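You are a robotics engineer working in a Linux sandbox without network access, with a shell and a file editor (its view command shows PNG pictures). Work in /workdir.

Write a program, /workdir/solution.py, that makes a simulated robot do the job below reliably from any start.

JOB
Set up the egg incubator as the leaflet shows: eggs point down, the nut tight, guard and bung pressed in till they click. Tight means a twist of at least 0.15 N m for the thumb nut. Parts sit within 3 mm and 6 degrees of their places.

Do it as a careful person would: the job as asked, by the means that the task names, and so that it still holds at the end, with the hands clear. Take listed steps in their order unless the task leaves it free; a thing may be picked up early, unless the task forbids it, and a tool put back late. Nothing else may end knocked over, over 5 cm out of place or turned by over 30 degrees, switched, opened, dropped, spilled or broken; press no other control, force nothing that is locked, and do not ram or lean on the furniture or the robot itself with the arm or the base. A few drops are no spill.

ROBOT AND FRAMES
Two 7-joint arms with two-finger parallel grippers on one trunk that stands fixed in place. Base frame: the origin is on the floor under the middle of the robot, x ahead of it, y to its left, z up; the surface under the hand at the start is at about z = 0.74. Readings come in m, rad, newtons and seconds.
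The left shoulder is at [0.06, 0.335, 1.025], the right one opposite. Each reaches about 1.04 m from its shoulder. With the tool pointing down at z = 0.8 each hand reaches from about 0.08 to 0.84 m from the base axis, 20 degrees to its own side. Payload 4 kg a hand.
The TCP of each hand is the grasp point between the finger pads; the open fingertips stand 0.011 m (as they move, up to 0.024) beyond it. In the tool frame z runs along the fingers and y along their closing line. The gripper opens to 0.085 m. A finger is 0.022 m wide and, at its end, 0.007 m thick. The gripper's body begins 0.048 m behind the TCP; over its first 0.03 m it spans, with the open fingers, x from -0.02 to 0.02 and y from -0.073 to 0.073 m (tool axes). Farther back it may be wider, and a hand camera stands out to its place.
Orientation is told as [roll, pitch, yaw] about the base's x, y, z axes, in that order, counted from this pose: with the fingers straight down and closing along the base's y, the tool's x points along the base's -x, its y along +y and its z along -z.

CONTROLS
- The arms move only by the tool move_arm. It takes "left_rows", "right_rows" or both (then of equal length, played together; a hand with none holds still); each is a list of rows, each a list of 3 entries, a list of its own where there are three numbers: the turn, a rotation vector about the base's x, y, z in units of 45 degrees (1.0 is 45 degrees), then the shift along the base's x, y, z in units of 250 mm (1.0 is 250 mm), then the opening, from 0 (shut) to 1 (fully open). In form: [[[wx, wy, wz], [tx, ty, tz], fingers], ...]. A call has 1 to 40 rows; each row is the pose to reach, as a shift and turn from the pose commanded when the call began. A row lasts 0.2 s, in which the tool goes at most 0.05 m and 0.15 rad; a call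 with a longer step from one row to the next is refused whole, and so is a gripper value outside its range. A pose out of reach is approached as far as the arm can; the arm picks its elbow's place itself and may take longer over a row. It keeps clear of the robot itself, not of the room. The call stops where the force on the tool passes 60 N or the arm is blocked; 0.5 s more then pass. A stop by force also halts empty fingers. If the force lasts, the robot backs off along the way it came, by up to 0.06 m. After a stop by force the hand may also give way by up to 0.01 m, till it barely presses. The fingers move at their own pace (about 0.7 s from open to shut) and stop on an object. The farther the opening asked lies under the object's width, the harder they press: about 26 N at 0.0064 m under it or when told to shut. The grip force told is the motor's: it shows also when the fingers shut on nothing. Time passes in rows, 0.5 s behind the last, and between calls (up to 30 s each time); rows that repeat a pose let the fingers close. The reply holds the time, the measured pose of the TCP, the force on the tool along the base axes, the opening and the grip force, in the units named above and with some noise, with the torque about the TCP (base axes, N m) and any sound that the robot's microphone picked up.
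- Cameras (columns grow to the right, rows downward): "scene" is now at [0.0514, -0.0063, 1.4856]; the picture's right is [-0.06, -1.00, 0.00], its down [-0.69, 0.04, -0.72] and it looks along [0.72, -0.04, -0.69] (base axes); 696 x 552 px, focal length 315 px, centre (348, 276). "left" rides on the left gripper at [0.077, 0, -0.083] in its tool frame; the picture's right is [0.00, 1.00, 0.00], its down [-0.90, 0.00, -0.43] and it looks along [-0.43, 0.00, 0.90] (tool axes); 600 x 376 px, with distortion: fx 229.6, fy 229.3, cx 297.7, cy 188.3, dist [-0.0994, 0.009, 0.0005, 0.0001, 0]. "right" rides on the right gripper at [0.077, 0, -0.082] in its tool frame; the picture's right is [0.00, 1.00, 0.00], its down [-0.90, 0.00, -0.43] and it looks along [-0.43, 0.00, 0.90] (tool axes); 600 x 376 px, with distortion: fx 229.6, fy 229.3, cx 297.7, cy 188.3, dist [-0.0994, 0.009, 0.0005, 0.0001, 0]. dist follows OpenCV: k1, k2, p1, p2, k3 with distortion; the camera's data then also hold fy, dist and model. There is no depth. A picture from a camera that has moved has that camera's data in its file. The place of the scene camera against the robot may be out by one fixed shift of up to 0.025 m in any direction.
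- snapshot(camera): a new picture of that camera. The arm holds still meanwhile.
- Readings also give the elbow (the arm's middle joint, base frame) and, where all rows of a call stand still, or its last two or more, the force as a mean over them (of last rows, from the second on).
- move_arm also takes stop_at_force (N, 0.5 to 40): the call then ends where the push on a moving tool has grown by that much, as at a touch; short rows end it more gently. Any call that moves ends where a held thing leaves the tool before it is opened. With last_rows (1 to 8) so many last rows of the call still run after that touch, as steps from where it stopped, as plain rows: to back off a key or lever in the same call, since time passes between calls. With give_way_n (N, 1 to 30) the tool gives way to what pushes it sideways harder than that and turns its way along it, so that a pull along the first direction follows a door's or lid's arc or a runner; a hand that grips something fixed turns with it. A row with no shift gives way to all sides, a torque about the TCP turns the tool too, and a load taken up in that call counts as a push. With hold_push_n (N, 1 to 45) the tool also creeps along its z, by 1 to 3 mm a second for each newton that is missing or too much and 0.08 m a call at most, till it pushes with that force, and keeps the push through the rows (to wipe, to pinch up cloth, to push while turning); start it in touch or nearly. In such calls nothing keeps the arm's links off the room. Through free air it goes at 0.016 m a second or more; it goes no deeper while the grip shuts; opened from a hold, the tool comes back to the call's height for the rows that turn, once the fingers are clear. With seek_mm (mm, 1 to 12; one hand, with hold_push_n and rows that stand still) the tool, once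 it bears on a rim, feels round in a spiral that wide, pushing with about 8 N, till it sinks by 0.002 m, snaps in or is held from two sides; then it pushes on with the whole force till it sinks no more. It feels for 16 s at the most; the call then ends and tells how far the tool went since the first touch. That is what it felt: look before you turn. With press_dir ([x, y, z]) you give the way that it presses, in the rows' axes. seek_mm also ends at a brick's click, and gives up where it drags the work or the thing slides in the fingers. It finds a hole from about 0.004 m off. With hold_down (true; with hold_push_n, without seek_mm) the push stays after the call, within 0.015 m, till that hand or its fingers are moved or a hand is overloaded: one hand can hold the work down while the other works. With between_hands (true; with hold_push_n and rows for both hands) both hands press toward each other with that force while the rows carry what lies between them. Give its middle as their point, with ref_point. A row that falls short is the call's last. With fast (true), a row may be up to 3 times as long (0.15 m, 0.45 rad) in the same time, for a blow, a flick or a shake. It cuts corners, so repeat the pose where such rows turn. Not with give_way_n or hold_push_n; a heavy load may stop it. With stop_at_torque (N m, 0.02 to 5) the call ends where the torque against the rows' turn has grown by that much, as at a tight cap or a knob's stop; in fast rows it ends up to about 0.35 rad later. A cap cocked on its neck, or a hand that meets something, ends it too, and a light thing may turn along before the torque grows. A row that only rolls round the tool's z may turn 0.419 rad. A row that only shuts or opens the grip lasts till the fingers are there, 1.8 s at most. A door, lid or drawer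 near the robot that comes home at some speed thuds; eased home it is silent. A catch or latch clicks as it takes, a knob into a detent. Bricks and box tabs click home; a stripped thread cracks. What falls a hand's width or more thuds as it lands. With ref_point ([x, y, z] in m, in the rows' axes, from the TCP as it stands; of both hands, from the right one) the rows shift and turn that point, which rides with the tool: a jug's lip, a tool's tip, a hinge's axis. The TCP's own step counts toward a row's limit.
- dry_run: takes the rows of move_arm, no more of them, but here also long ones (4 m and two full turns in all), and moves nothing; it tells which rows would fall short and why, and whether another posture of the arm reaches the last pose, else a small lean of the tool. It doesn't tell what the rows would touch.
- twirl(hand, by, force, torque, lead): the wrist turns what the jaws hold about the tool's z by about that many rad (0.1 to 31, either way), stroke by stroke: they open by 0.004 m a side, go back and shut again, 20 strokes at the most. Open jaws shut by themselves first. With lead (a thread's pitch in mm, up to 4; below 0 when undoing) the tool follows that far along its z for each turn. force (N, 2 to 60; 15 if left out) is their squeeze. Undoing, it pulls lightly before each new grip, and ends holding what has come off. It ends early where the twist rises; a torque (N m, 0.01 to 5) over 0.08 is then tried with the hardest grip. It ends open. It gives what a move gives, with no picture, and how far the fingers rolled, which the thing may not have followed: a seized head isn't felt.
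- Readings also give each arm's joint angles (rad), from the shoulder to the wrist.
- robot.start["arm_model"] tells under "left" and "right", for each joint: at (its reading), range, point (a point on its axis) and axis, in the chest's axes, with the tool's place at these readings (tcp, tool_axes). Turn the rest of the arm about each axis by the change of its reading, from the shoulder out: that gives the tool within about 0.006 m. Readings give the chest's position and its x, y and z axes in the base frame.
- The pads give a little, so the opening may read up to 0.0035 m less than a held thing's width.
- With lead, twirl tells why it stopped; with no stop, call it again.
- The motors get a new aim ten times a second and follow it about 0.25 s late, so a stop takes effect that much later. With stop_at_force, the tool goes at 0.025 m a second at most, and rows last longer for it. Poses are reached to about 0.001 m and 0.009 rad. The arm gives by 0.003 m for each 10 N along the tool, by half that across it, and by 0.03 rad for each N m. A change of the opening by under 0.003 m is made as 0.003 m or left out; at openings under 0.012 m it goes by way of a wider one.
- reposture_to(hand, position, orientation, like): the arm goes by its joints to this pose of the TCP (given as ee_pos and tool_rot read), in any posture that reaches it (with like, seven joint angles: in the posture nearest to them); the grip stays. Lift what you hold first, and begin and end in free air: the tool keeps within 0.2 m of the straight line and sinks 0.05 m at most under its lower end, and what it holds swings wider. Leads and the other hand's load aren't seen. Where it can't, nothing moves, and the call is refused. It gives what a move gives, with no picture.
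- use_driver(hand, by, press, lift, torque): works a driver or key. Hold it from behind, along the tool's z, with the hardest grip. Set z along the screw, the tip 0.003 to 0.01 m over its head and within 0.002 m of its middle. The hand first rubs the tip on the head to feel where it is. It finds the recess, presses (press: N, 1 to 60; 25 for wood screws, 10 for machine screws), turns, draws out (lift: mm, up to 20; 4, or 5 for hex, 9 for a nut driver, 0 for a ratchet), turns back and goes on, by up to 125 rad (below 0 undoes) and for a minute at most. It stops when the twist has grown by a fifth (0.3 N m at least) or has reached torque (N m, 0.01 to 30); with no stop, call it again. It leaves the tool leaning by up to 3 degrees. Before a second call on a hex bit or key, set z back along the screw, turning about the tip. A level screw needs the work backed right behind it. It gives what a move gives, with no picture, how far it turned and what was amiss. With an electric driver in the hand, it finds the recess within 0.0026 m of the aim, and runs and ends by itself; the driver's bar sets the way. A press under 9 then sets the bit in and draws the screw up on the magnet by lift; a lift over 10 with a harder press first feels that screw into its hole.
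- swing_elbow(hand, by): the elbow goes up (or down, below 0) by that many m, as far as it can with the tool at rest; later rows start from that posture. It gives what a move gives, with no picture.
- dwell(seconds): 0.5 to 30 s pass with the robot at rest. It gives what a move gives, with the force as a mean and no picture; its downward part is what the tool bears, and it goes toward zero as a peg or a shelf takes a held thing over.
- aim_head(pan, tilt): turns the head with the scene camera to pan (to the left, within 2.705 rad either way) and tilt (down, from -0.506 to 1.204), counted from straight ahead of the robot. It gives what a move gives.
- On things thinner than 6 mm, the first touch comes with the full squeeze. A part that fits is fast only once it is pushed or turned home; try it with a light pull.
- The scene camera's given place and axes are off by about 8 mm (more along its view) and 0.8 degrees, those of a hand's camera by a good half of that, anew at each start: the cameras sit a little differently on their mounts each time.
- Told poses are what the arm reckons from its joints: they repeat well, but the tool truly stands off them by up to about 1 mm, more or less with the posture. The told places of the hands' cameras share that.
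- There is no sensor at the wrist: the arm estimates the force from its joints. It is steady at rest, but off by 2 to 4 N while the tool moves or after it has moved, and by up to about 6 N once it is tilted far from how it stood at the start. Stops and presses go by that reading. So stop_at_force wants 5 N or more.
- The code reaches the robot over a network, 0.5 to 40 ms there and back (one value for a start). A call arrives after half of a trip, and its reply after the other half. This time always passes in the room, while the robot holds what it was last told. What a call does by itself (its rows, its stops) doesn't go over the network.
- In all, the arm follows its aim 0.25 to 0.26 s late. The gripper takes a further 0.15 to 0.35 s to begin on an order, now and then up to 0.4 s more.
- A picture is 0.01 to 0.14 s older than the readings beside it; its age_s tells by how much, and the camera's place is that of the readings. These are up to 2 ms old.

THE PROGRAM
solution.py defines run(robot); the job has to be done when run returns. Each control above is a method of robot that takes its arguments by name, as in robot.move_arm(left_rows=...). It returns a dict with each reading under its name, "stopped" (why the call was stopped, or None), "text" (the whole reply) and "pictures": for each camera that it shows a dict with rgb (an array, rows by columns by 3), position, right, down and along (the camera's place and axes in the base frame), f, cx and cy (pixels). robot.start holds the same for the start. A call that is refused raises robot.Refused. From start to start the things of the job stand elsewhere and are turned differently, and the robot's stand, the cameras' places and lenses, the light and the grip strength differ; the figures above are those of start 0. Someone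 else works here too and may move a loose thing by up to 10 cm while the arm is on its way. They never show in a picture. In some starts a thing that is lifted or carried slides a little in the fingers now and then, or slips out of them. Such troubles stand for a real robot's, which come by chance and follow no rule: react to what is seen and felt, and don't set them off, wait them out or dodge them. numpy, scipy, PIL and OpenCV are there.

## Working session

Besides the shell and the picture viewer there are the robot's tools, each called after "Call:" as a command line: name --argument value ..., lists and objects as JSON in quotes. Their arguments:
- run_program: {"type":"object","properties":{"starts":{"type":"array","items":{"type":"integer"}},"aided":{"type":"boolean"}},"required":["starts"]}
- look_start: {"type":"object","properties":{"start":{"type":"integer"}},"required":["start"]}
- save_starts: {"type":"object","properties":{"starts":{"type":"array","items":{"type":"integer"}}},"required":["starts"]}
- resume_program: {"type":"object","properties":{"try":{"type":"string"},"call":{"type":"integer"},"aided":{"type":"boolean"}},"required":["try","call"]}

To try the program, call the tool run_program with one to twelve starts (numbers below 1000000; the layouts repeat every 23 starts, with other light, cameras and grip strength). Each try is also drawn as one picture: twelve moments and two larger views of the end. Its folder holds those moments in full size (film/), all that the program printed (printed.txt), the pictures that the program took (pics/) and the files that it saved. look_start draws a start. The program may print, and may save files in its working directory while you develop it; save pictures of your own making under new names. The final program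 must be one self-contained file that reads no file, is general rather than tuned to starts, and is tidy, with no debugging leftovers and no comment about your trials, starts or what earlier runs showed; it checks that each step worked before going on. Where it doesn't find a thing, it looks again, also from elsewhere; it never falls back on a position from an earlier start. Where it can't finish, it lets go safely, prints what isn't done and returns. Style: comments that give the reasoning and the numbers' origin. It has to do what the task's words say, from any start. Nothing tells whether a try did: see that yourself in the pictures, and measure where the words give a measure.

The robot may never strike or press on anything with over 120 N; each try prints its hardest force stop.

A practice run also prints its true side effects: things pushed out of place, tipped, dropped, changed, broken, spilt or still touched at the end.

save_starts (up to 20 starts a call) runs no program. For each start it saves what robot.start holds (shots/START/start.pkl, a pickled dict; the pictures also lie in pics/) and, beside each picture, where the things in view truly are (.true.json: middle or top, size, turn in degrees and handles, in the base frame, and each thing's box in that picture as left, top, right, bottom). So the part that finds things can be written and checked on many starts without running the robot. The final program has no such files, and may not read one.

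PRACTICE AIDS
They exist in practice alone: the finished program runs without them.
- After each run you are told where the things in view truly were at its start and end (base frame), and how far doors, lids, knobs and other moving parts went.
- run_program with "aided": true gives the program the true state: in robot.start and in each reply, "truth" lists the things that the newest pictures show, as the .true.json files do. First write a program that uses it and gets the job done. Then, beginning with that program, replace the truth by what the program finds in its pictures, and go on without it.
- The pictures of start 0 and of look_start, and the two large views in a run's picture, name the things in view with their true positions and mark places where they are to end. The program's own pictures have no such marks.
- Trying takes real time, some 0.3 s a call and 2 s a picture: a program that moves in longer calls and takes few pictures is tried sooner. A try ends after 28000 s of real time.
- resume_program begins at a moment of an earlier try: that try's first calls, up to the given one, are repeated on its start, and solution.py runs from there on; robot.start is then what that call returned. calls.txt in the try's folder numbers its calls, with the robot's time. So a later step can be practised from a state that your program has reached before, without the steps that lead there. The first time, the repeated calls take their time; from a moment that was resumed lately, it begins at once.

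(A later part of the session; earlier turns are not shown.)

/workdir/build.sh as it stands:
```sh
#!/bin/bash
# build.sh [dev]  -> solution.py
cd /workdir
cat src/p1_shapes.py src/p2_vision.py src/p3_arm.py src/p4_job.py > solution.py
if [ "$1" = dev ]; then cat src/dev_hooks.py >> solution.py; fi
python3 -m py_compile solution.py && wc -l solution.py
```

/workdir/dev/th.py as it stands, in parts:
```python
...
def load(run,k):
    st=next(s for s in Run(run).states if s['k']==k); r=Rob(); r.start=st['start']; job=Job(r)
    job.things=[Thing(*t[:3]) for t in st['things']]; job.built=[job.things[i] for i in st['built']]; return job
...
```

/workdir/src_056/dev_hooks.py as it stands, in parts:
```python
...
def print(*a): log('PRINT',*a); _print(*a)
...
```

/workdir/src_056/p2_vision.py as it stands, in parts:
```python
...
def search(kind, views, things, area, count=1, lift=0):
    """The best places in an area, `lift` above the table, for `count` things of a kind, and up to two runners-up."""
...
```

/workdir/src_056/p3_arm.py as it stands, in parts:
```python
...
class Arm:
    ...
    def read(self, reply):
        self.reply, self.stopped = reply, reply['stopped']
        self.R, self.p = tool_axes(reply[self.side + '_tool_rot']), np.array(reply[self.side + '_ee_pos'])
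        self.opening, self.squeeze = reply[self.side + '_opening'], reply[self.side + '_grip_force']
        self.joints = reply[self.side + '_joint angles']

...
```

Call:
run_program --starts '[3019,3020,3021,3022,3023,3024]'

```text
start 3019: the program ran to its end; ended at 1787 s after 888 calls; force stops 0; side effects: in plug on the floor; picture: runs/061_start3019/film.png
truly, at the start (base frame, m): incubator base middle [0.54, 0.008, 0.772], turned -89.0 degrees; water pot middle [0.354, 0.115, 0.758], turned 156.0 degrees; egg plate middle [0.387, -0.279, 0.757], turned 171.0 degrees; hatching egg middle [0.752, 0.021, 0.768], turned 51.0 degrees; hatching egg middle [0.546, -0.443, 0.768], turned 19.0 degrees; hatching egg middle [0.641, -0.486, 0.768], turned 94.0 degrees; hatching egg middle [0.727, -0.152, 0.768], turned 85.0 degrees; hatching egg middle [0.82, -0.351, 0.768], turned 131.0 degrees; hatching egg middle [0.731, -0.056, 0.768], turned 123.0 degrees; incubator cover middle [0.532, 0.401, 0.784], turned -57.0 degrees; thermometer middle [0.599, -0.292, 0.755], turned -168.0 degrees; pot guard middle [0.683, 0.15, 0.752], turned -101.0 degrees; thumb nut middle [0.669, 0.212, 0.751], turned 170.0 degrees; filler bung middle [0.726, 0.247, 0.75], turned -42.0 degrees; egg stand middle [0.71, -0.275, 0.755], turned -90.0 degrees; thermometer block middle [0.64, -0.425, 0.755], turned -90.0 degrees
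truly, at the end (base frame, m): incubator base middle [0.54, 0.008, 0.772], turned -89.0 degrees; water pot middle [0.539, 0.107, 0.78], turned -82.0 degrees; egg plate middle [0.54, -0.022, 0.799], turned -89.0 degrees; hatching egg middle [0.571, 0.041, 0.798], turned -38.0 degrees; hatching egg middle [0.508, -0.023, 0.798], turned -131.0 degrees; hatching egg middle [0.572, -0.021, 0.798], turned -155.0 degrees; hatching egg middle [0.507, 0.039, 0.798], turned 97.0 degrees; hatching egg middle [0.51, -0.085, 0.798], turned 178.0 degrees; hatching egg middle [0.574, -0.083, 0.798], turned 34.0 degrees; incubator cover middle [0.54, 0.008, 0.826], turned -89.0 degrees; thermometer middle [0.599, -0.292, 0.755], turned -168.0 degrees; pot guard middle [0.539, 0.107, 0.804], turned -68.0 degrees; thumb nut middle [0.541, -0.053, 0.799], turned -69.0 degrees; thermometer block middle [0.64, -0.425, 0.755], turned -90.0 degrees
Setback: the bung slipped out of the fingers.
Setback: the bung is not where it was.
Setback: the bung was not found.
Setback: the bung was not found.
Setback: the bung was not found.
Setback: the bung was not found.
Setback: the bung was not found.
Setback: the bung was not found.
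Setback: the bung was not found.
Setback: the bung was not found.
Setback: the bung was not found.
Setback: the bung was not found.
Stopped: the bung was not found. Not done: the bung, the thermometer.

start 3020: the program ran to its end; ended at 759 s after 340 calls; force stops 0; side effects: none; picture: runs/061_start3020/film.png
truly, at the start (base frame, m): incubator base middle [0.585, -0.1, 0.772], turned -90.0 degrees; water pot middle [0.42, 0.15, 0.758], turned 19.0 degrees; egg plate middle [0.403, -0.117, 0.757], turned 93.0 degrees; hatching egg middle [0.822, -0.396, 0.768], turned 30.0 degrees; hatching egg middle [0.761, -0.202, 0.768], turned 42.0 degrees; hatching egg middle [0.553, -0.419, 0.768], turned -143.0 degrees; hatching egg middle [0.767, -0.034, 0.768], turned 31.0 degrees; hatching egg middle [0.757, -0.482, 0.768], turned 31.0 degrees; hatching egg middle [0.563, -0.286, 0.768], turned -49.0 degrees; incubator cover middle [0.634, 0.345, 0.784], turned -11.0 degrees; thermometer middle [0.509, -0.529, 0.755], turned -170.0 degrees; pot guard middle [0.662, 0.148, 0.752], turned -122.0 degrees; thumb nut middle [0.578, 0.078, 0.751], turned -109.0 degrees; filler bung middle [0.735, -0.104, 0.75], turned 9.0 degrees; egg stand middle [0.697, -0.362, 0.755], turned -95.0 degrees; thermometer block middle [0.64, -0.525, 0.755], turned -90.0 degrees
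truly, at the end (base frame, m): incubator base middle [0.585, -0.101, 0.772], turned -90.0 degrees; water pot middle [0.585, -0.001, 0.78], turned 64.0 degrees; egg plate middle [0.585, -0.131, 0.799], turned -90.0 degrees; hatching egg middle [0.554, -0.193, 0.798], turned 75.0 degrees; hatching egg middle [0.553, -0.069, 0.798], turned 117.0 degrees; hatching egg middle [0.553, -0.131, 0.798], turned -53.0 degrees; hatching egg middle [0.617, -0.069, 0.798], turned 91.0 degrees; hatching egg middle [0.618, -0.193, 0.798], turned 16.0 degrees; hatching egg middle [0.617, -0.131, 0.798], turned 58.0 degrees; incubator cover middle [0.585, -0.101, 0.826], turned -90.0 degrees; thermometer middle [0.585, -0.195, 0.839], turned -1.0 degrees; pot guard middle [0.585, -0.001, 0.804], turned 73.0 degrees; thumb nut middle [0.585, -0.162, 0.799], turned -175.0 degrees; filler bung middle [0.585, -0.001, 0.854], turned 130.0 degrees; thermometer block middle [0.64, -0.525, 0.755], turned -90.0 degrees; cage block middle [0.52, 0.925, 0.755], turned -90.0 degrees
The incubator is set up.

start 3021: the program ran to its end; ended at 894 s after 407 calls; force stops 0; side effects: none; picture: runs/061_start3021/film.png
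truly, at the start (base frame, m): incubator base middle [0.478, -0.119, 0.772], turned -178.0 degrees; water pot middle [0.705, -0.029, 0.758], turned 35.0 degrees; egg plate middle [0.397, -0.396, 0.757], turned 132.0 degrees; hatching egg middle [0.711, -0.638, 0.76], turned 152.0 degrees; hatching egg middle [0.718, -0.133, 0.768], turned -50.0 degrees; hatching egg middle [0.645, -0.645, 0.768], turned 152.0 degrees; hatching egg middle [0.765, -0.568, 0.759], turned -147.0 degrees; hatching egg middle [0.676, -0.261, 0.768], turned 64.0 degrees; hatching egg middle [0.826, -0.48, 0.768], turned -70.0 degrees; incubator cover middle [0.655, 0.259, 0.784], turned -35.0 degrees; thermometer middle [0.601, -0.283, 0.755], turned 35.0 degrees; pot guard middle [0.742, 0.043, 0.752], turned 90.0 degrees; thumb nut middle [0.575, 0.029, 0.751], turned -116.0 degrees; filler bung middle [0.783, -0.267, 0.75], turned 39.0 degrees; thermometer block middle [0.64, -0.575, 0.755], turned -90.0 degrees; egg stand middle [0.71, -0.425, 0.755], turned -90.0 degrees
truly, at the end (base frame, m): incubator base middle [0.417, -0.085, 0.772], turned -180.0 degrees; water pot middle [0.517, -0.085, 0.78], turned -25.0 degrees; egg plate middle [0.387, -0.086, 0.799], turned -180.0 degrees; hatching egg middle [0.387, -0.054, 0.798], turned -67.0 degrees; hatching egg middle [0.325, -0.054, 0.798], turned 100.0 degrees; hatching egg middle [0.326, -0.118, 0.798], turned -74.0 degrees; hatching egg middle [0.388, -0.118, 0.798], turned 65.0 degrees; hatching egg middle [0.449, -0.053, 0.798], turned 159.0 degrees; hatching egg middle [0.45, -0.117, 0.798], turned 49.0 degrees; incubator cover middle [0.416, -0.085, 0.826], turned -180.0 degrees; thermometer middle [0.32, -0.085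, 0.839], turned -133.0 degrees; pot guard middle [0.517, -0.085, 0.804], turned 46.0 degrees; thumb nut middle [0.356, -0.086, 0.799], turned 157.0 degrees; filler bung middle [0.516, -0.085, 0.854], turned 145.0 degrees; thermometer block middle [0.64, -0.575, 0.755], turned -90.0 degrees; queen cage middle [0.52, 0.875, 0.772], turned -90.0 degrees
Setback: the egg slipped out of the fingers.
The incubator is set up.

start 3022: the program ran to its end; ended at 867 s after 392 calls; force stops 0; side effects: none; picture: runs/061_start3022/film.png
truly, at the start (base frame, m): incubator base middle [0.675, -0.109, 0.772], turned -169.0 degrees; water pot middle [0.456, 0.01, 0.758], turned 73.0 degrees; egg plate middle [0.508, -0.365, 0.757], turned 14.0 degrees; hatching egg middle [0.668, -0.309, 0.768], turned -168.0 degrees; hatching egg middle [0.792, -0.375, 0.78], turned -90.0 degrees; hatching egg middle [0.767, -0.509, 0.768], turned 100.0 degrees; hatching egg middle [0.81, -0.228, 0.759], turned 3.0 degrees; hatching egg middle [0.665, -0.593, 0.768], turned -74.0 degrees; hatching egg middle [0.761, -0.587, 0.768], turned 109.0 degrees; incubator cover middle [0.705, 0.257, 0.784], turned 173.0 degrees; thermometer middle [0.609, -0.519, 0.755], turned -117.0 degrees; pot guard middle [0.377, -0.02, 0.752], turned 112.0 degrees; thumb nut middle [0.593, 0.031, 0.751], turned -131.0 degrees; filler bung middle [0.533, 0.086, 0.75], turned 93.0 degrees
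truly, at the end (base frame, m): incubator base middle [0.675, -0.109, 0.772], turned -169.0 degrees; water pot middle [0.774, -0.091, 0.78], turned -21.0 degrees; egg plate middle [0.646, -0.115, 0.799], turned -169.0 degrees; hatching egg middle [0.701, -0.072, 0.798], turned -156.0 degrees; hatching egg middle [0.713, -0.135, 0.798], turned -109.0 degrees; hatching egg middle [0.591, -0.158, 0.798], turned -143.0 degrees; hatching egg middle [0.652, -0.147, 0.798], turned 41.0 degrees; hatching egg middle [0.64, -0.084, 0.798], turned -49.0 degrees; hatching egg middle [0.579, -0.096, 0.798], turned 134.0 degrees; incubator cover middle [0.674, -0.11, 0.826], turned -169.0 degrees; thermometer middle [0.58, -0.127, 0.839], turned -154.0 degrees; pot guard middle [0.774, -0.091, 0.804], turned 4.0 degrees; thumb nut middle [0.615, -0.121, 0.799], turned -151.0 degrees; filler bung middle [0.772, -0.091, 0.854], turned -31.0 degrees; thermometer block middle [0.69, -0.525, 0.755], turned -90.0 degrees
Setback: the thermometer is not where it was.
The incubator is set up.

start 3023: the program ran to its end; ended at 811 s after 377 calls; force stops 0; side effects: none; picture: runs/061_start3023/film.png
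truly, at the start (base frame, m): incubator base middle [0.509, -0.101, 0.772], turned 168.0 degrees; water pot middle [0.474, 0.065, 0.758], turned -134.0 degrees; egg plate middle [0.473, -0.562, 0.757], turned -99.0 degrees; hatching egg middle [0.549, -0.269, 0.768], turned -65.0 degrees; hatching egg middle [0.661, -0.299, 0.768], turned 29.0 degrees; hatching egg middle [0.45, -0.379, 0.768], turned -153.0 degrees; hatching egg middle [0.772, -0.328, 0.768], turned -151.0 degrees; hatching egg middle [0.746, -0.191, 0.768], turned -87.0 degrees; hatching egg middle [0.548, -0.356, 0.768], turned -14.0 degrees; incubator cover middle [0.591, 0.29, 0.784], turned 51.0 degrees; thermometer middle [0.874, -0.557, 0.755], turned -149.0 degrees; pot guard middle [0.589, 0.064, 0.752], turned -113.0 degrees; thumb nut middle [0.703, 0.018, 0.751], turned -132.0 degrees; filler bung middle [0.681, 0.105, 0.75], turned -170.0 degrees; egg stand middle [0.733, -0.442, 0.755], turned -90.0 degrees; thermometer block middle [0.64, -0.575, 0.755], turned -90.0 degrees
truly, at the end (base frame, m): incubator base middle [0.56, -0.147, 0.772], turned 168.0 degrees; water pot middle [0.657, -0.168, 0.78], turned -102.0 degrees; egg plate middle [0.531, -0.14, 0.799], turned 168.0 degrees; hatching egg middle [0.524, -0.171, 0.798], turned 135.0 degrees; hatching egg middle [0.598, -0.122, 0.798], turned 123.0 degrees; hatching egg middle [0.477, -0.095, 0.798], turned -88.0 degrees; hatching egg middle [0.585, -0.184, 0.798], turned -87.0 degrees; hatching egg middle [0.463, -0.158, 0.798], turned -39.0 degrees; hatching egg middle [0.538, -0.108, 0.798], turned 92.0 degrees; incubator cover middle [0.559, -0.146, 0.826], turned 168.0 degrees; thermometer middle [0.466, -0.125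, 0.839], turned -162.0 degrees; pot guard middle [0.657, -0.168, 0.804], turned -96.0 degrees; thumb nut middle [0.5, -0.133, 0.799], turned -72.0 degrees; filler bung middle [0.657, -0.167, 0.854], turned -151.0 degrees; thermometer block middle [0.64, -0.575, 0.755], turned -90.0 degrees; cage block middle [0.52, 0.875, 0.755], turned -90.0 degrees
The incubator is set up.

start 3024: the program ran to its end; ended at 781 s after 359 calls; force stops 0; side effects: none; picture: runs/061_start3024/film.png
truly, at the start (base frame, m): incubator base middle [0.51, -0.037, 0.772], turned 5.0 degrees; water pot middle [0.714, 0.081, 0.758], turned 5.0 degrees; egg plate middle [0.437, -0.272, 0.757], turned 54.0 degrees; hatching egg middle [0.71, -0.415, 0.768], turned -159.0 degrees; hatching egg middle [0.791, -0.295, 0.768], turned 56.0 degrees; hatching egg middle [0.808, -0.374, 0.768], turned -172.0 degrees; hatching egg middle [0.629, -0.201, 0.768], turned 33.0 degrees; hatching egg middle [0.704, -0.04, 0.768], turned -92.0 degrees; hatching egg middle [0.615, -0.322, 0.768], turned -104.0 degrees; incubator cover middle [0.474, 0.409, 0.784], turned -113.0 degrees; thermometer middle [0.765, -0.104, 0.755], turned -50.0 degrees; pot guard middle [0.669, 0.164, 0.752], turned -104.0 degrees; thumb nut middle [0.518, 0.109, 0.751], turned -51.0 degrees; filler bung middle [0.775, 0.164, 0.75], turned -176.0 degrees; egg stand middle [0.71, -0.275, 0.755], turned -90.0 degrees; thermometer block middle [0.64, -0.425, 0.755], turned -90.0 degrees
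truly, at the end (base frame, m): incubator base middle [0.51, -0.038, 0.772], turned 5.0 degrees; water pot middle [0.411, -0.046, 0.78], turned -140.0 degrees; egg plate middle [0.54, -0.035, 0.799], turned 5.0 degrees; hatching egg middle [0.538, -0.003, 0.798], turned -95.0 degrees; hatching egg middle [0.476, -0.009, 0.798], turned 28.0 degrees; hatching egg middle [0.605, -0.062, 0.798], turned -2.0 degrees; hatching egg middle [0.599, 0.002, 0.798], turned 67.0 degrees; hatching egg middle [0.481, -0.072, 0.798], turned -102.0 degrees; hatching egg middle [0.543, -0.067, 0.798], turned -25.0 degrees; incubator cover middle [0.509, -0.038, 0.826], turned 5.0 degrees; thermometer middle [0.604, -0.031, 0.839], turned -177.0 degrees; pot guard middle [0.411, -0.046, 0.804], turned -129.0 degrees; thumb nut middle [0.571, -0.032, 0.799], turned -142.0 degrees; filler bung middle [0.41, -0.047, 0.854], turned 85.0 degrees; thermometer block middle [0.64, -0.425, 0.755], turned -90.0 degrees
The incubator is set up.
```

```bash
cd /workdir && cat dev/raw.py; awk '$1>=296 && $1<=345' runs/061_start3019/calls.txt | tr '\n' ';'; ls runs/061_start3019/pics | grep png | awk -F_ '$1>=325 && $1<=400' | tr '\n' ' '; ls runs/061_start3019/film
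```

```text
# views from a tidy run's pics (tool pose reckoned from the camera's)
import sys; _A=sys.argv; sys.argv=['x']
exec(open('/workdir/dev/dv.py').read().split("if __name__")[0]); sys.argv=_A
_a=np.arctan2(0.43,0.90); CR=np.array([[0,1,0],[-np.cos(_a),0,-np.sin(_a)],[-np.sin(_a),0,np.cos(_a)]]).T; CP=np.array([0.077,0,-0.082])
def rawviews(name,side,opening=0.085,count=None,cam=None):
    cam=cam or Camera(); out=[]
    fs=[f for f in sorted(glob.glob(f'/workdir/runs/{name}/pics/*_{side}.png'),key=lambda f:int(os.path.basename(f).split('_')[0])) if not os.path.basename(f).startswith('000')]
    for f in fs[:count]:
        pic=json.load(open(f[:-3]+'json')); pic['rgb']=cv2.imread(f)[:,:,::-1].copy()
        u,_,vt=np.linalg.svd(np.array([pic['right'],pic['down'],pic['along']]).T); R=u@vt@CR.T; p=np.array(pic['position'])-R@CP
        v=View(pic,cam,R,p,opening); v.n=os.path.basename(f)[:3]; v.things=[]; out.append(v)
    return out
296 663.3 s move_arm;297 665.9 s move_arm;298 665.9 s snapshot;299 669.8 s move_arm;300 669.8 s snapshot;301 673.9 s move_arm;302 673.9 s snapshot;303 678.5 s move_arm;304 678.5 s snapshot;305 683.7 s move_arm;306 683.7 s snapshot;307 688.8 s move_arm;308 688.8 s snapshot;309 689.8 s move_arm;310 694.0 s move_arm;311 694.1 s snapshot;312 697.9 s move_arm;313 698.0 s snapshot;314 702.2 s move_arm;315 702.2 s snapshot;316 707.9 s move_arm;317 707.9 s snapshot;318 712.2 s move_arm;319 712.2 s snapshot;320 717.6 s move_arm;321 720.7 s move_arm;322 720.8 s snapshot;323 725.0 s move_arm;324 725.0 s snapshot;325 728.9 s move_arm;326 728.9 s snapshot;327 734.0 s move_arm;328 734.0 s snapshot;329 737.0 s move_arm;330 737.0 s snapshot;331 739.2 s move_arm;332 739.2 s snapshot;333 741.3 s move_arm;334 741.3 s snapshot;335 743.3 s move_arm;336 743.3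 s snapshot;337 748.7 s move_arm;338 749.6 s move_arm;339 753.5 s move_arm;340 753.5 s snapshot;341 755.5 s move_arm;342 755.5 s snapshot;343 757.6 s move_arm;344 757.7 s snapshot;345 759.8 s move_arm;328_left.png 335_left.png 337_left.png 339_left.png 341_left.png 343_left.png 346_left.png 349_left.png 351_left.png 353_left.png 355_left.png 357_left.png 360_left.png 362_left.png 365_left.png 367_left.png 369_left.png 371_left.png 373_left.png 375_left.png 379_right.png 381_right.png 383_right.png 385_right.png 387_right.png 394_left.png 396_left.png 398_left.png 400_left.png 00_0s.png
01_42s.png
02_100s.png
03_147s.png
04_207s.png
05_442s.png
06_615s.png
07_853s.png
08_1173s.png
09_1373s.png
10_1607s.png
11_1787s.png
```

View /workdir/runs/061_start3019/film.png

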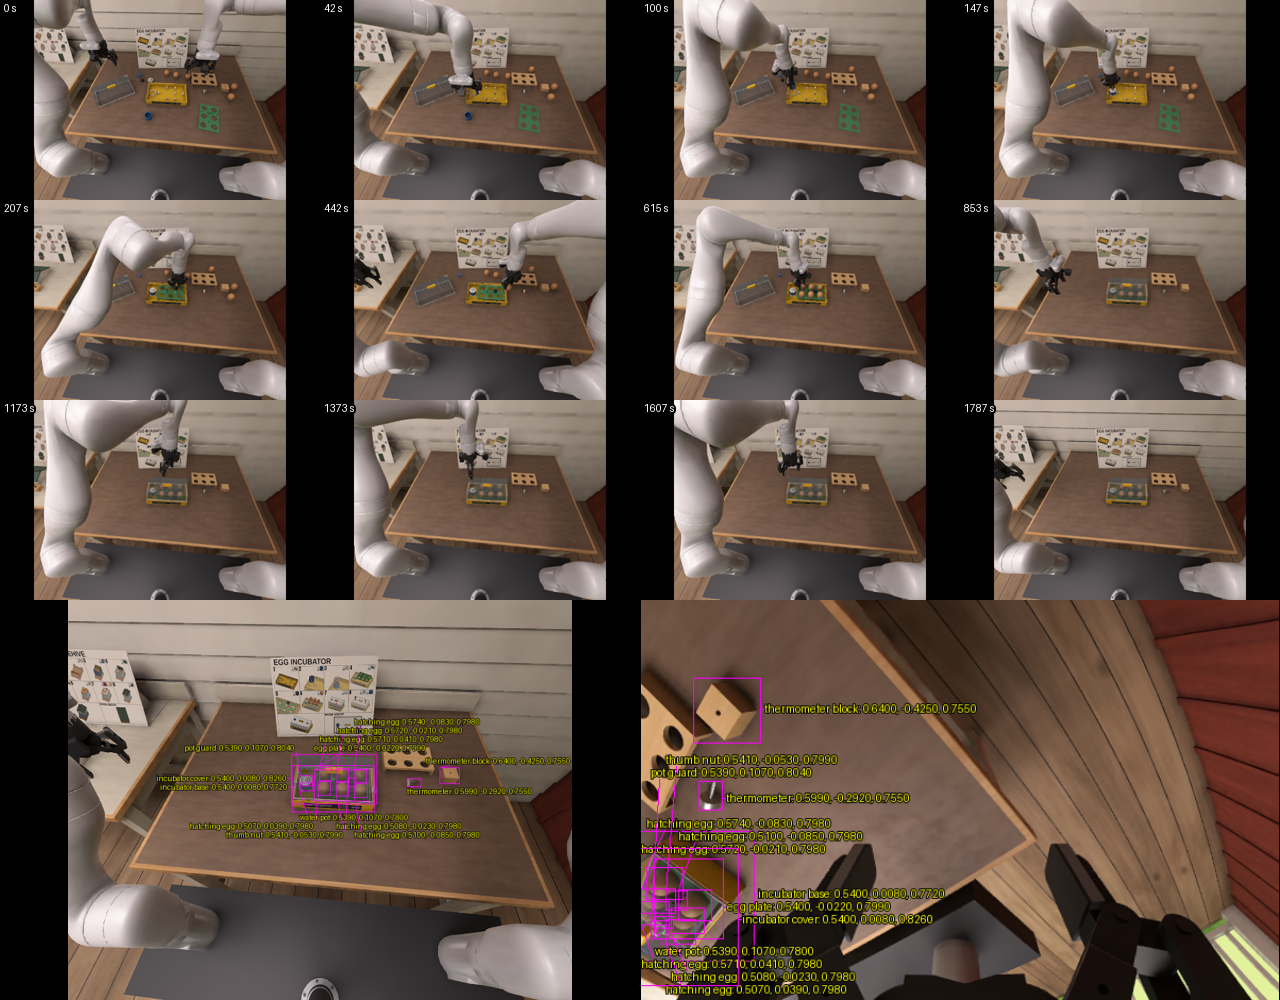

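```bash
cd /workdir && awk '$1>=284 && $1<=298' runs/061_start3019/calls.txt | tr '\n' ';'; python3 - <<'EOF'
import glob,os,json
from PIL import Image, ImageDraw
fs=[f for f in sorted(glob.glob('/workdir/runs/061_start3019/pics/*.png')) if 322<=int(os.path.basename(f).split('_')[0])<=360][:12]
W=Image.new('RGB',(1600,753))
for i,f in enumerate(fs):
    im=Image.open(f).convert('RGB').resize((400,251)); ImageDraw.Draw(im).text((3,3),f.split('/')[-1],fill=(0,255,255)); W.paste(im,(400*(i%4),251*(i//4)))
    j=json.load(open(f[:-3]+'json')); print(f[-12:],j['position'],{k:v for k,v in j.items() if k in('t','time','age_s')})
W.save('/workdir/pics/m2.png')
EOF
```

```text
284 647.1 s move_arm;285 647.1 s snapshot;286 650.9 s move_arm;287 650.9 s snapshot;288 651.9 s move_arm;289 652.8 s move_arm;290 655.5 s move_arm;291 655.6 s snapshot;292 657.3 s move_arm;293 659.0 s move_arm;294 661.5 s move_arm;295 662.4 s move_arm;296 663.3 s move_arm;297 665.9 s move_arm;298 665.9 s snapshot;324_left.png [0.7073, 0.1705, 0.9263] {'age_s': 0.111}
328_left.png [0.7067, 0.1706, 0.8559] {'age_s': 0.101}
335_left.png [0.6141, 0.1316, 1.0235] {'age_s': 0.116}
337_left.png [0.7316, 0.1777, 1.0237] {'age_s': 0.11}
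339_left.png [0.6471, 0.2718, 1.0233] {'age_s': 0.114}
341_left.png [0.5513, 0.0703, 0.976] {'age_s': 0.109}
343_left.png [0.4669, -0.033, 0.9762] {'age_s': 0.104}
346_left.png [0.6224, 0.0812, 1.0343] {'age_s': 0.121}
349_left.png [0.4854, 0.0472, 1.0231] {'age_s': 0.12}
351_left.png [0.6099, 0.0681, 1.0233] {'age_s': 0.113}
353_left.png [0.5486, 0.1772, 1.0239] {'age_s': 0.108}
355_left.png [0.5858, -0.0568, 1.0737] {'age_s': 0.094}
```

View /workdir/pics/m2.png

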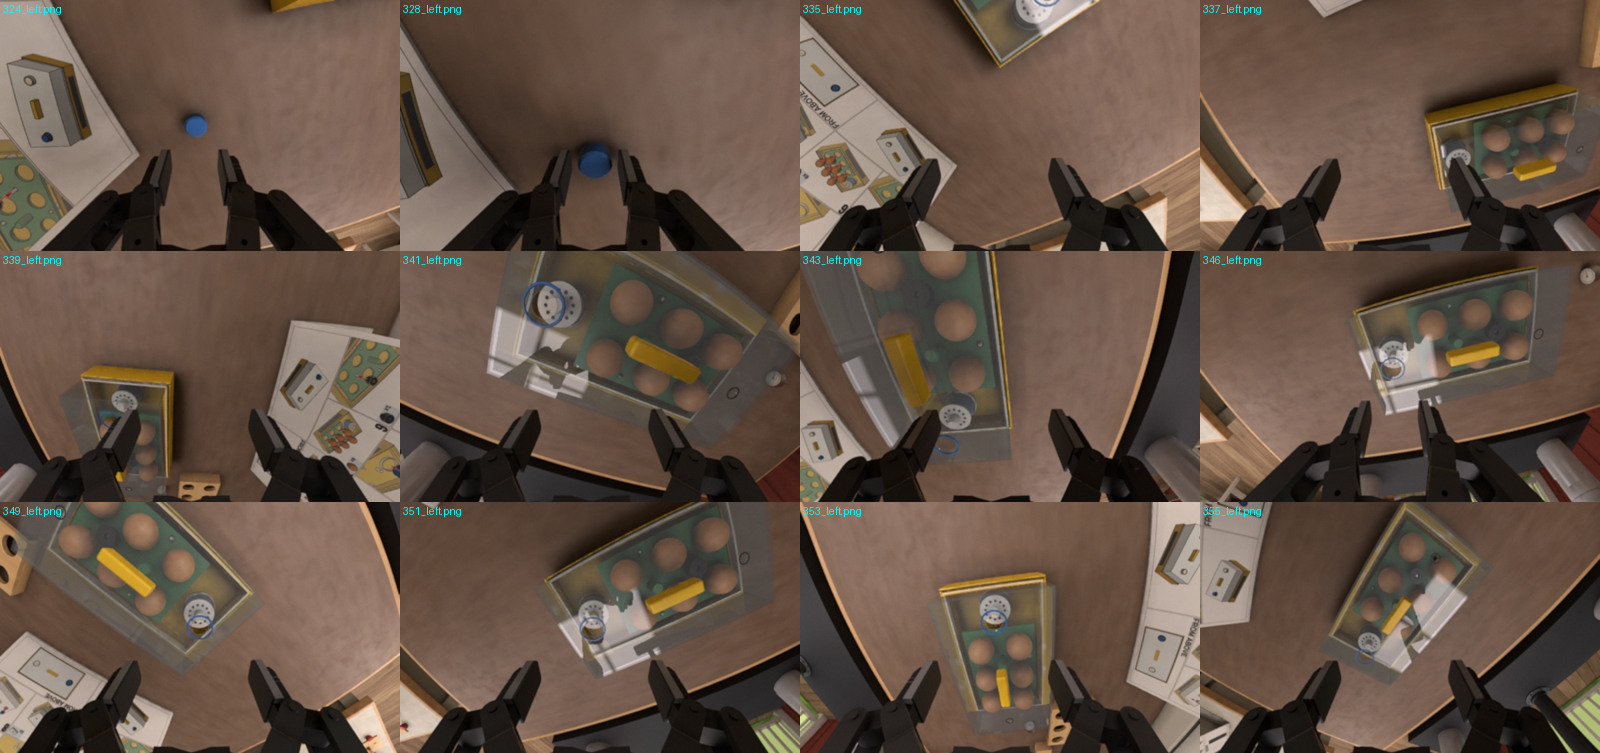

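```bash
cd /workdir && cat > solution.py <<'EOF'
def run(robot):
    s=robot.start
    print(s['t'],s['left_ee_pos'],s['stopped'],[l for l in s['text'].split('\n') if 'heard' in l])
    for k in range(14):
        r=robot.snapshot(camera='scene')
        print(r.get('t'),[(x['centre'],x['tilt']) for x in r['truth'] if 'bung' in x['name']])
        if k>3:
            r=robot.dwell(seconds=0.5); print([l for l in r['text'].split('\n') if 'heard' in l])
EOF
```

```text
(no output)
```

Call:
resume_program --try "061_start3019" --call 294 --aided true

```text
start 3019: the program ran to its end; ended at 672 s after 24 calls; force stops 0; side effects: in plug on the floor; picture: runs/062_start3019/film.png
truly, at the start (base frame, m): incubator base middle [0.54, 0.008, 0.772], turned -89.0 degrees; water pot middle [0.354, 0.115, 0.758], turned 156.0 degrees; egg plate middle [0.387, -0.279, 0.757], turned 171.0 degrees; hatching egg middle [0.752, 0.021, 0.768], turned 51.0 degrees; hatching egg middle [0.546, -0.443, 0.768], turned 19.0 degrees; hatching egg middle [0.641, -0.486, 0.768], turned 94.0 degrees; hatching egg middle [0.727, -0.152, 0.768], turned 85.0 degrees; hatching egg middle [0.82, -0.351, 0.768], turned 131.0 degrees; hatching egg middle [0.731, -0.056, 0.768], turned 123.0 degrees; incubator cover middle [0.532, 0.401, 0.784], turned -57.0 degrees; thermometer middle [0.599, -0.292, 0.755], turned -168.0 degrees; pot guard middle [0.683, 0.15, 0.752], turned -101.0 degrees; thumb nut middle [0.669, 0.212, 0.751], turned 170.0 degrees; filler bung middle [0.726, 0.247, 0.75], turned -42.0 degrees; egg stand middle [0.71, -0.275, 0.755], turned -90.0 degrees; thermometer block middle [0.64, -0.425, 0.755], turned -90.0 degrees
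truly, at the end (base frame, m): incubator base middle [0.54, 0.008, 0.772], turned -89.0 degrees; water pot middle [0.539, 0.107, 0.78], turned -82.0 degrees; egg plate middle [0.54, -0.022, 0.799], turned -89.0 degrees; hatching egg middle [0.571, 0.041, 0.798], turned -38.0 degrees; hatching egg middle [0.508, -0.023, 0.798], turned -131.0 degrees; hatching egg middle [0.572, -0.021, 0.798], turned -155.0 degrees; hatching egg middle [0.507, 0.039, 0.798], turned 97.0 degrees; hatching egg middle [0.51, -0.085, 0.798], turned 178.0 degrees; hatching egg middle [0.574, -0.083, 0.798], turned 34.0 degrees; incubator cover middle [0.54, 0.008, 0.826], turned -89.0 degrees; thermometer middle [0.599, -0.292, 0.755], turned -168.0 degrees; pot guard middle [0.539, 0.107, 0.804], turned -68.0 degrees; thumb nut middle [0.541, -0.053, 0.799], turned -69.0 degrees; filler bung middle [-0.332, 0.804, 0.014], turned -76.0 degrees; leaflet middle [0.934, 0.075, 0.873], turned -84.0 degrees; thermometer block middle [0.64, -0.425, 0.755], turned -90.0 degrees
661.5 [0.6571, 0.1948, 0.9074] stopped in row 10 (left hand): the held thing left the tool; the commanded pose is now the measured one ['heard: thud']
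None [([0.618, 0.384, 0.754], 90)]
None [([0.612, 0.39, 0.754], 90)]
None [([0.608, 0.395, 0.754], 90)]
None [([0.604, 0.399, 0.754], 90)]
None [([0.6, 0.404, 0.754], 90)]
[]
None [([0.478, 0.535, 0.754], 90)]
[]
None [([0.4, 0.62, 0.754], 90)]
['heard: thud, thud']
None [([0.011, 0.876, 0.02], 78)]
[]
None [([-0.373, 0.994, 0.014], 89)]
[]
None [([-0.351, 0.881, 0.014], 90)]
[]
None [([-0.335, 0.818, 0.014], 90)]
[]
None [([-0.332, 0.804, 0.014], 90)]
[]
None [([-0.332, 0.804, 0.014], 90)]
[]
None [([-0.332, 0.804, 0.014], 90)]
[]
```

```bash
cd /workdir && cp solution_058.py solution.py
```

```text
(no output)
```

```bash
cd /workdir && cat > dev/slips.py <<'EOF'
import re,glob,sys,numpy as np
rows=[]
for f in sorted(glob.glob('/workdir/runs/*/log.txt')):
    L=open(f).read().split('\n')
    if any('FAULT' in l for l in L): continue
    kind=None
    for i,l in enumerate(L):
        if m:=re.search(r'PLAN (\w+) \(([^)]*)\)',l): kind=m[1]; origin=np.array(eval(m[2])); z0=None
        m=re.search(r'\. move_ ([lr]) (\d+) (\{.*?\})? ?\(([^)]*)\) \(([^)]*)\) F .* op ([\d.]+) ([\d.]+)',l)
        if m and kind:
            p=np.array(eval(m[4]))
            if z0 is None and float(m[7])>8 and m[2]=='1': z0=p[2]
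            if 'left the tool' in l and z0:
                for l2 in L[i:]:
                    if m2:=re.search(r'PLAN '+kind+r' \(([^)]*)\)',l2): q=np.array(eval(m2[1])); break
                else: q=np.array([np.nan]*3)
                t=next((re.search(r' t([\d.]+)',l3)[1] for l3 in L[L.index(l2):] if 'refit' in l3 and kind+':' in l3),'?')
                rows.append((kind,f.split('/')[3],round(p[2]-z0),round(np.linalg.norm((p-origin)[:2])),round(np.linalg.norm((q-p)[:2]),0),q[2],t,eval(m[5])[1]))
for r in sorted(rows): print('%-12s %-13s up %4d carried %4d went %5.0f z %5.0f tilt %s pitch %.0f'%r)
EOF
python3 dev/slips.py
```

```text
bung         028_start120  up  122 carried    9 went    71 z   760 tilt 180.0 pitch -28
bung         028_start120  up  134 carried   74 went   254 z   753 tilt 90.0 pitch 8
bung         052_start515  up   67 carried    5 went    16 z   753 tilt 90.0 pitch 15
cover        013_start9    up  140 carried  134 went    23 z   740 tilt 0.0 pitch 22
cover        014_start1    up  140 carried  145 went    60 z   740 tilt 0.0 pitch 0
cover        020_start105  up   90 carried    2 went    31 z   740 tilt 0.0 pitch -8
cover        024_start106  up  141 carried    2 went     7 z   740 tilt 0.0 pitch 0
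cover        035_start136  up   58 carried    0 went     5 z   740 tilt 0.0 pitch 0
cover        049_start2306 up  140 carried   26 went    34 z   740 tilt 0.0 pitch -0
cover        049_start2306 up  140 carried  124 went    56 z   740 tilt 0.0 pitch -0
egg          014_start10   up   70 carried    6 went     6 z   740 tilt 0.0 pitch -15
egg          014_start10   up   95 carried  159 went    45 z   743 tilt 53.1 pitch 0
egg          014_start5    up   69 carried   31 went    33 z   755 tilt 79.0 pitch 4
egg          014_start5    up   70 carried    2 went    36 z   786 tilt 137.1 pitch 0
egg          014_start5    up  100 carried  203 went    76 z   755 tilt 79.0 pitch 0
egg          015_start10   up  110 carried   38 went    16 z   755 tilt 79.0 pitch 0
egg          016_start14   up   70 carried   10 went   405 z   740 tilt 0.0 pitch -5
egg          016_start22   up   70 carried    1 went    18 z   755 tilt 79.0 pitch 8
egg          016_start22   up   70 carried    1 went   295 z   740 tilt 0.0 pitch 8
egg          020_start101  up   70 carried   44 went   115 z   755 tilt 79.0 pitch -49
egg          024_start107  up   59 carried    5 went     6 z   740 tilt 0.0 pitch 15
egg          027_start114  up   70 carried    3 went     5 z   755 tilt 79.0 pitch 15
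egg          028_start122  up   70 carried    4 went    11 z   755 tilt 79.0 pitch 14
egg          033_start130  up   59 carried    1 went     2 z   740 tilt 0.0 pitch 8
egg          049_start515  up   66 carried   45 went    31 z   767 tilt 102.0 pitch 40
egg          057_start680  up   54 carried    1 went    15 z   755 tilt 79.0 pitch 0
guard        016_start16   up  111 carried  272 went    31 z   740 tilt 0.0 pitch 7
nut          014_start10   up   70 carried    4 went     3 z   740 tilt 0.0 pitch 15
plate        010_start2    up   96 carried   52 went   nan z   nan tilt ? pitch 0
pot          014_start10   up   70 carried    2 went    24 z   740 tilt 0.0 pitch 8
pot          014_start5    up   69 carried    2 went     1 z   740 tilt 0.0 pitch -8
pot          014_start9    up   91 carried   32 went   nan z   nan tilt ? pitch 15
pot          057_start615  up  110 carried  285 went    19 z   803 tilt 130.6 pitch 15
thermometer  028_start122  up  130 carried  377 went    54 z   864 tilt 90.0 pitch -38
thermometer  029_start122  up   90 carried  255 went   172 z   741 tilt 68.0 pitch 53
```

```bash
cd /workdir && ./build.sh && cmp solution.py solution_058.py && echo same
```

```text
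1925 solution.py
same
```

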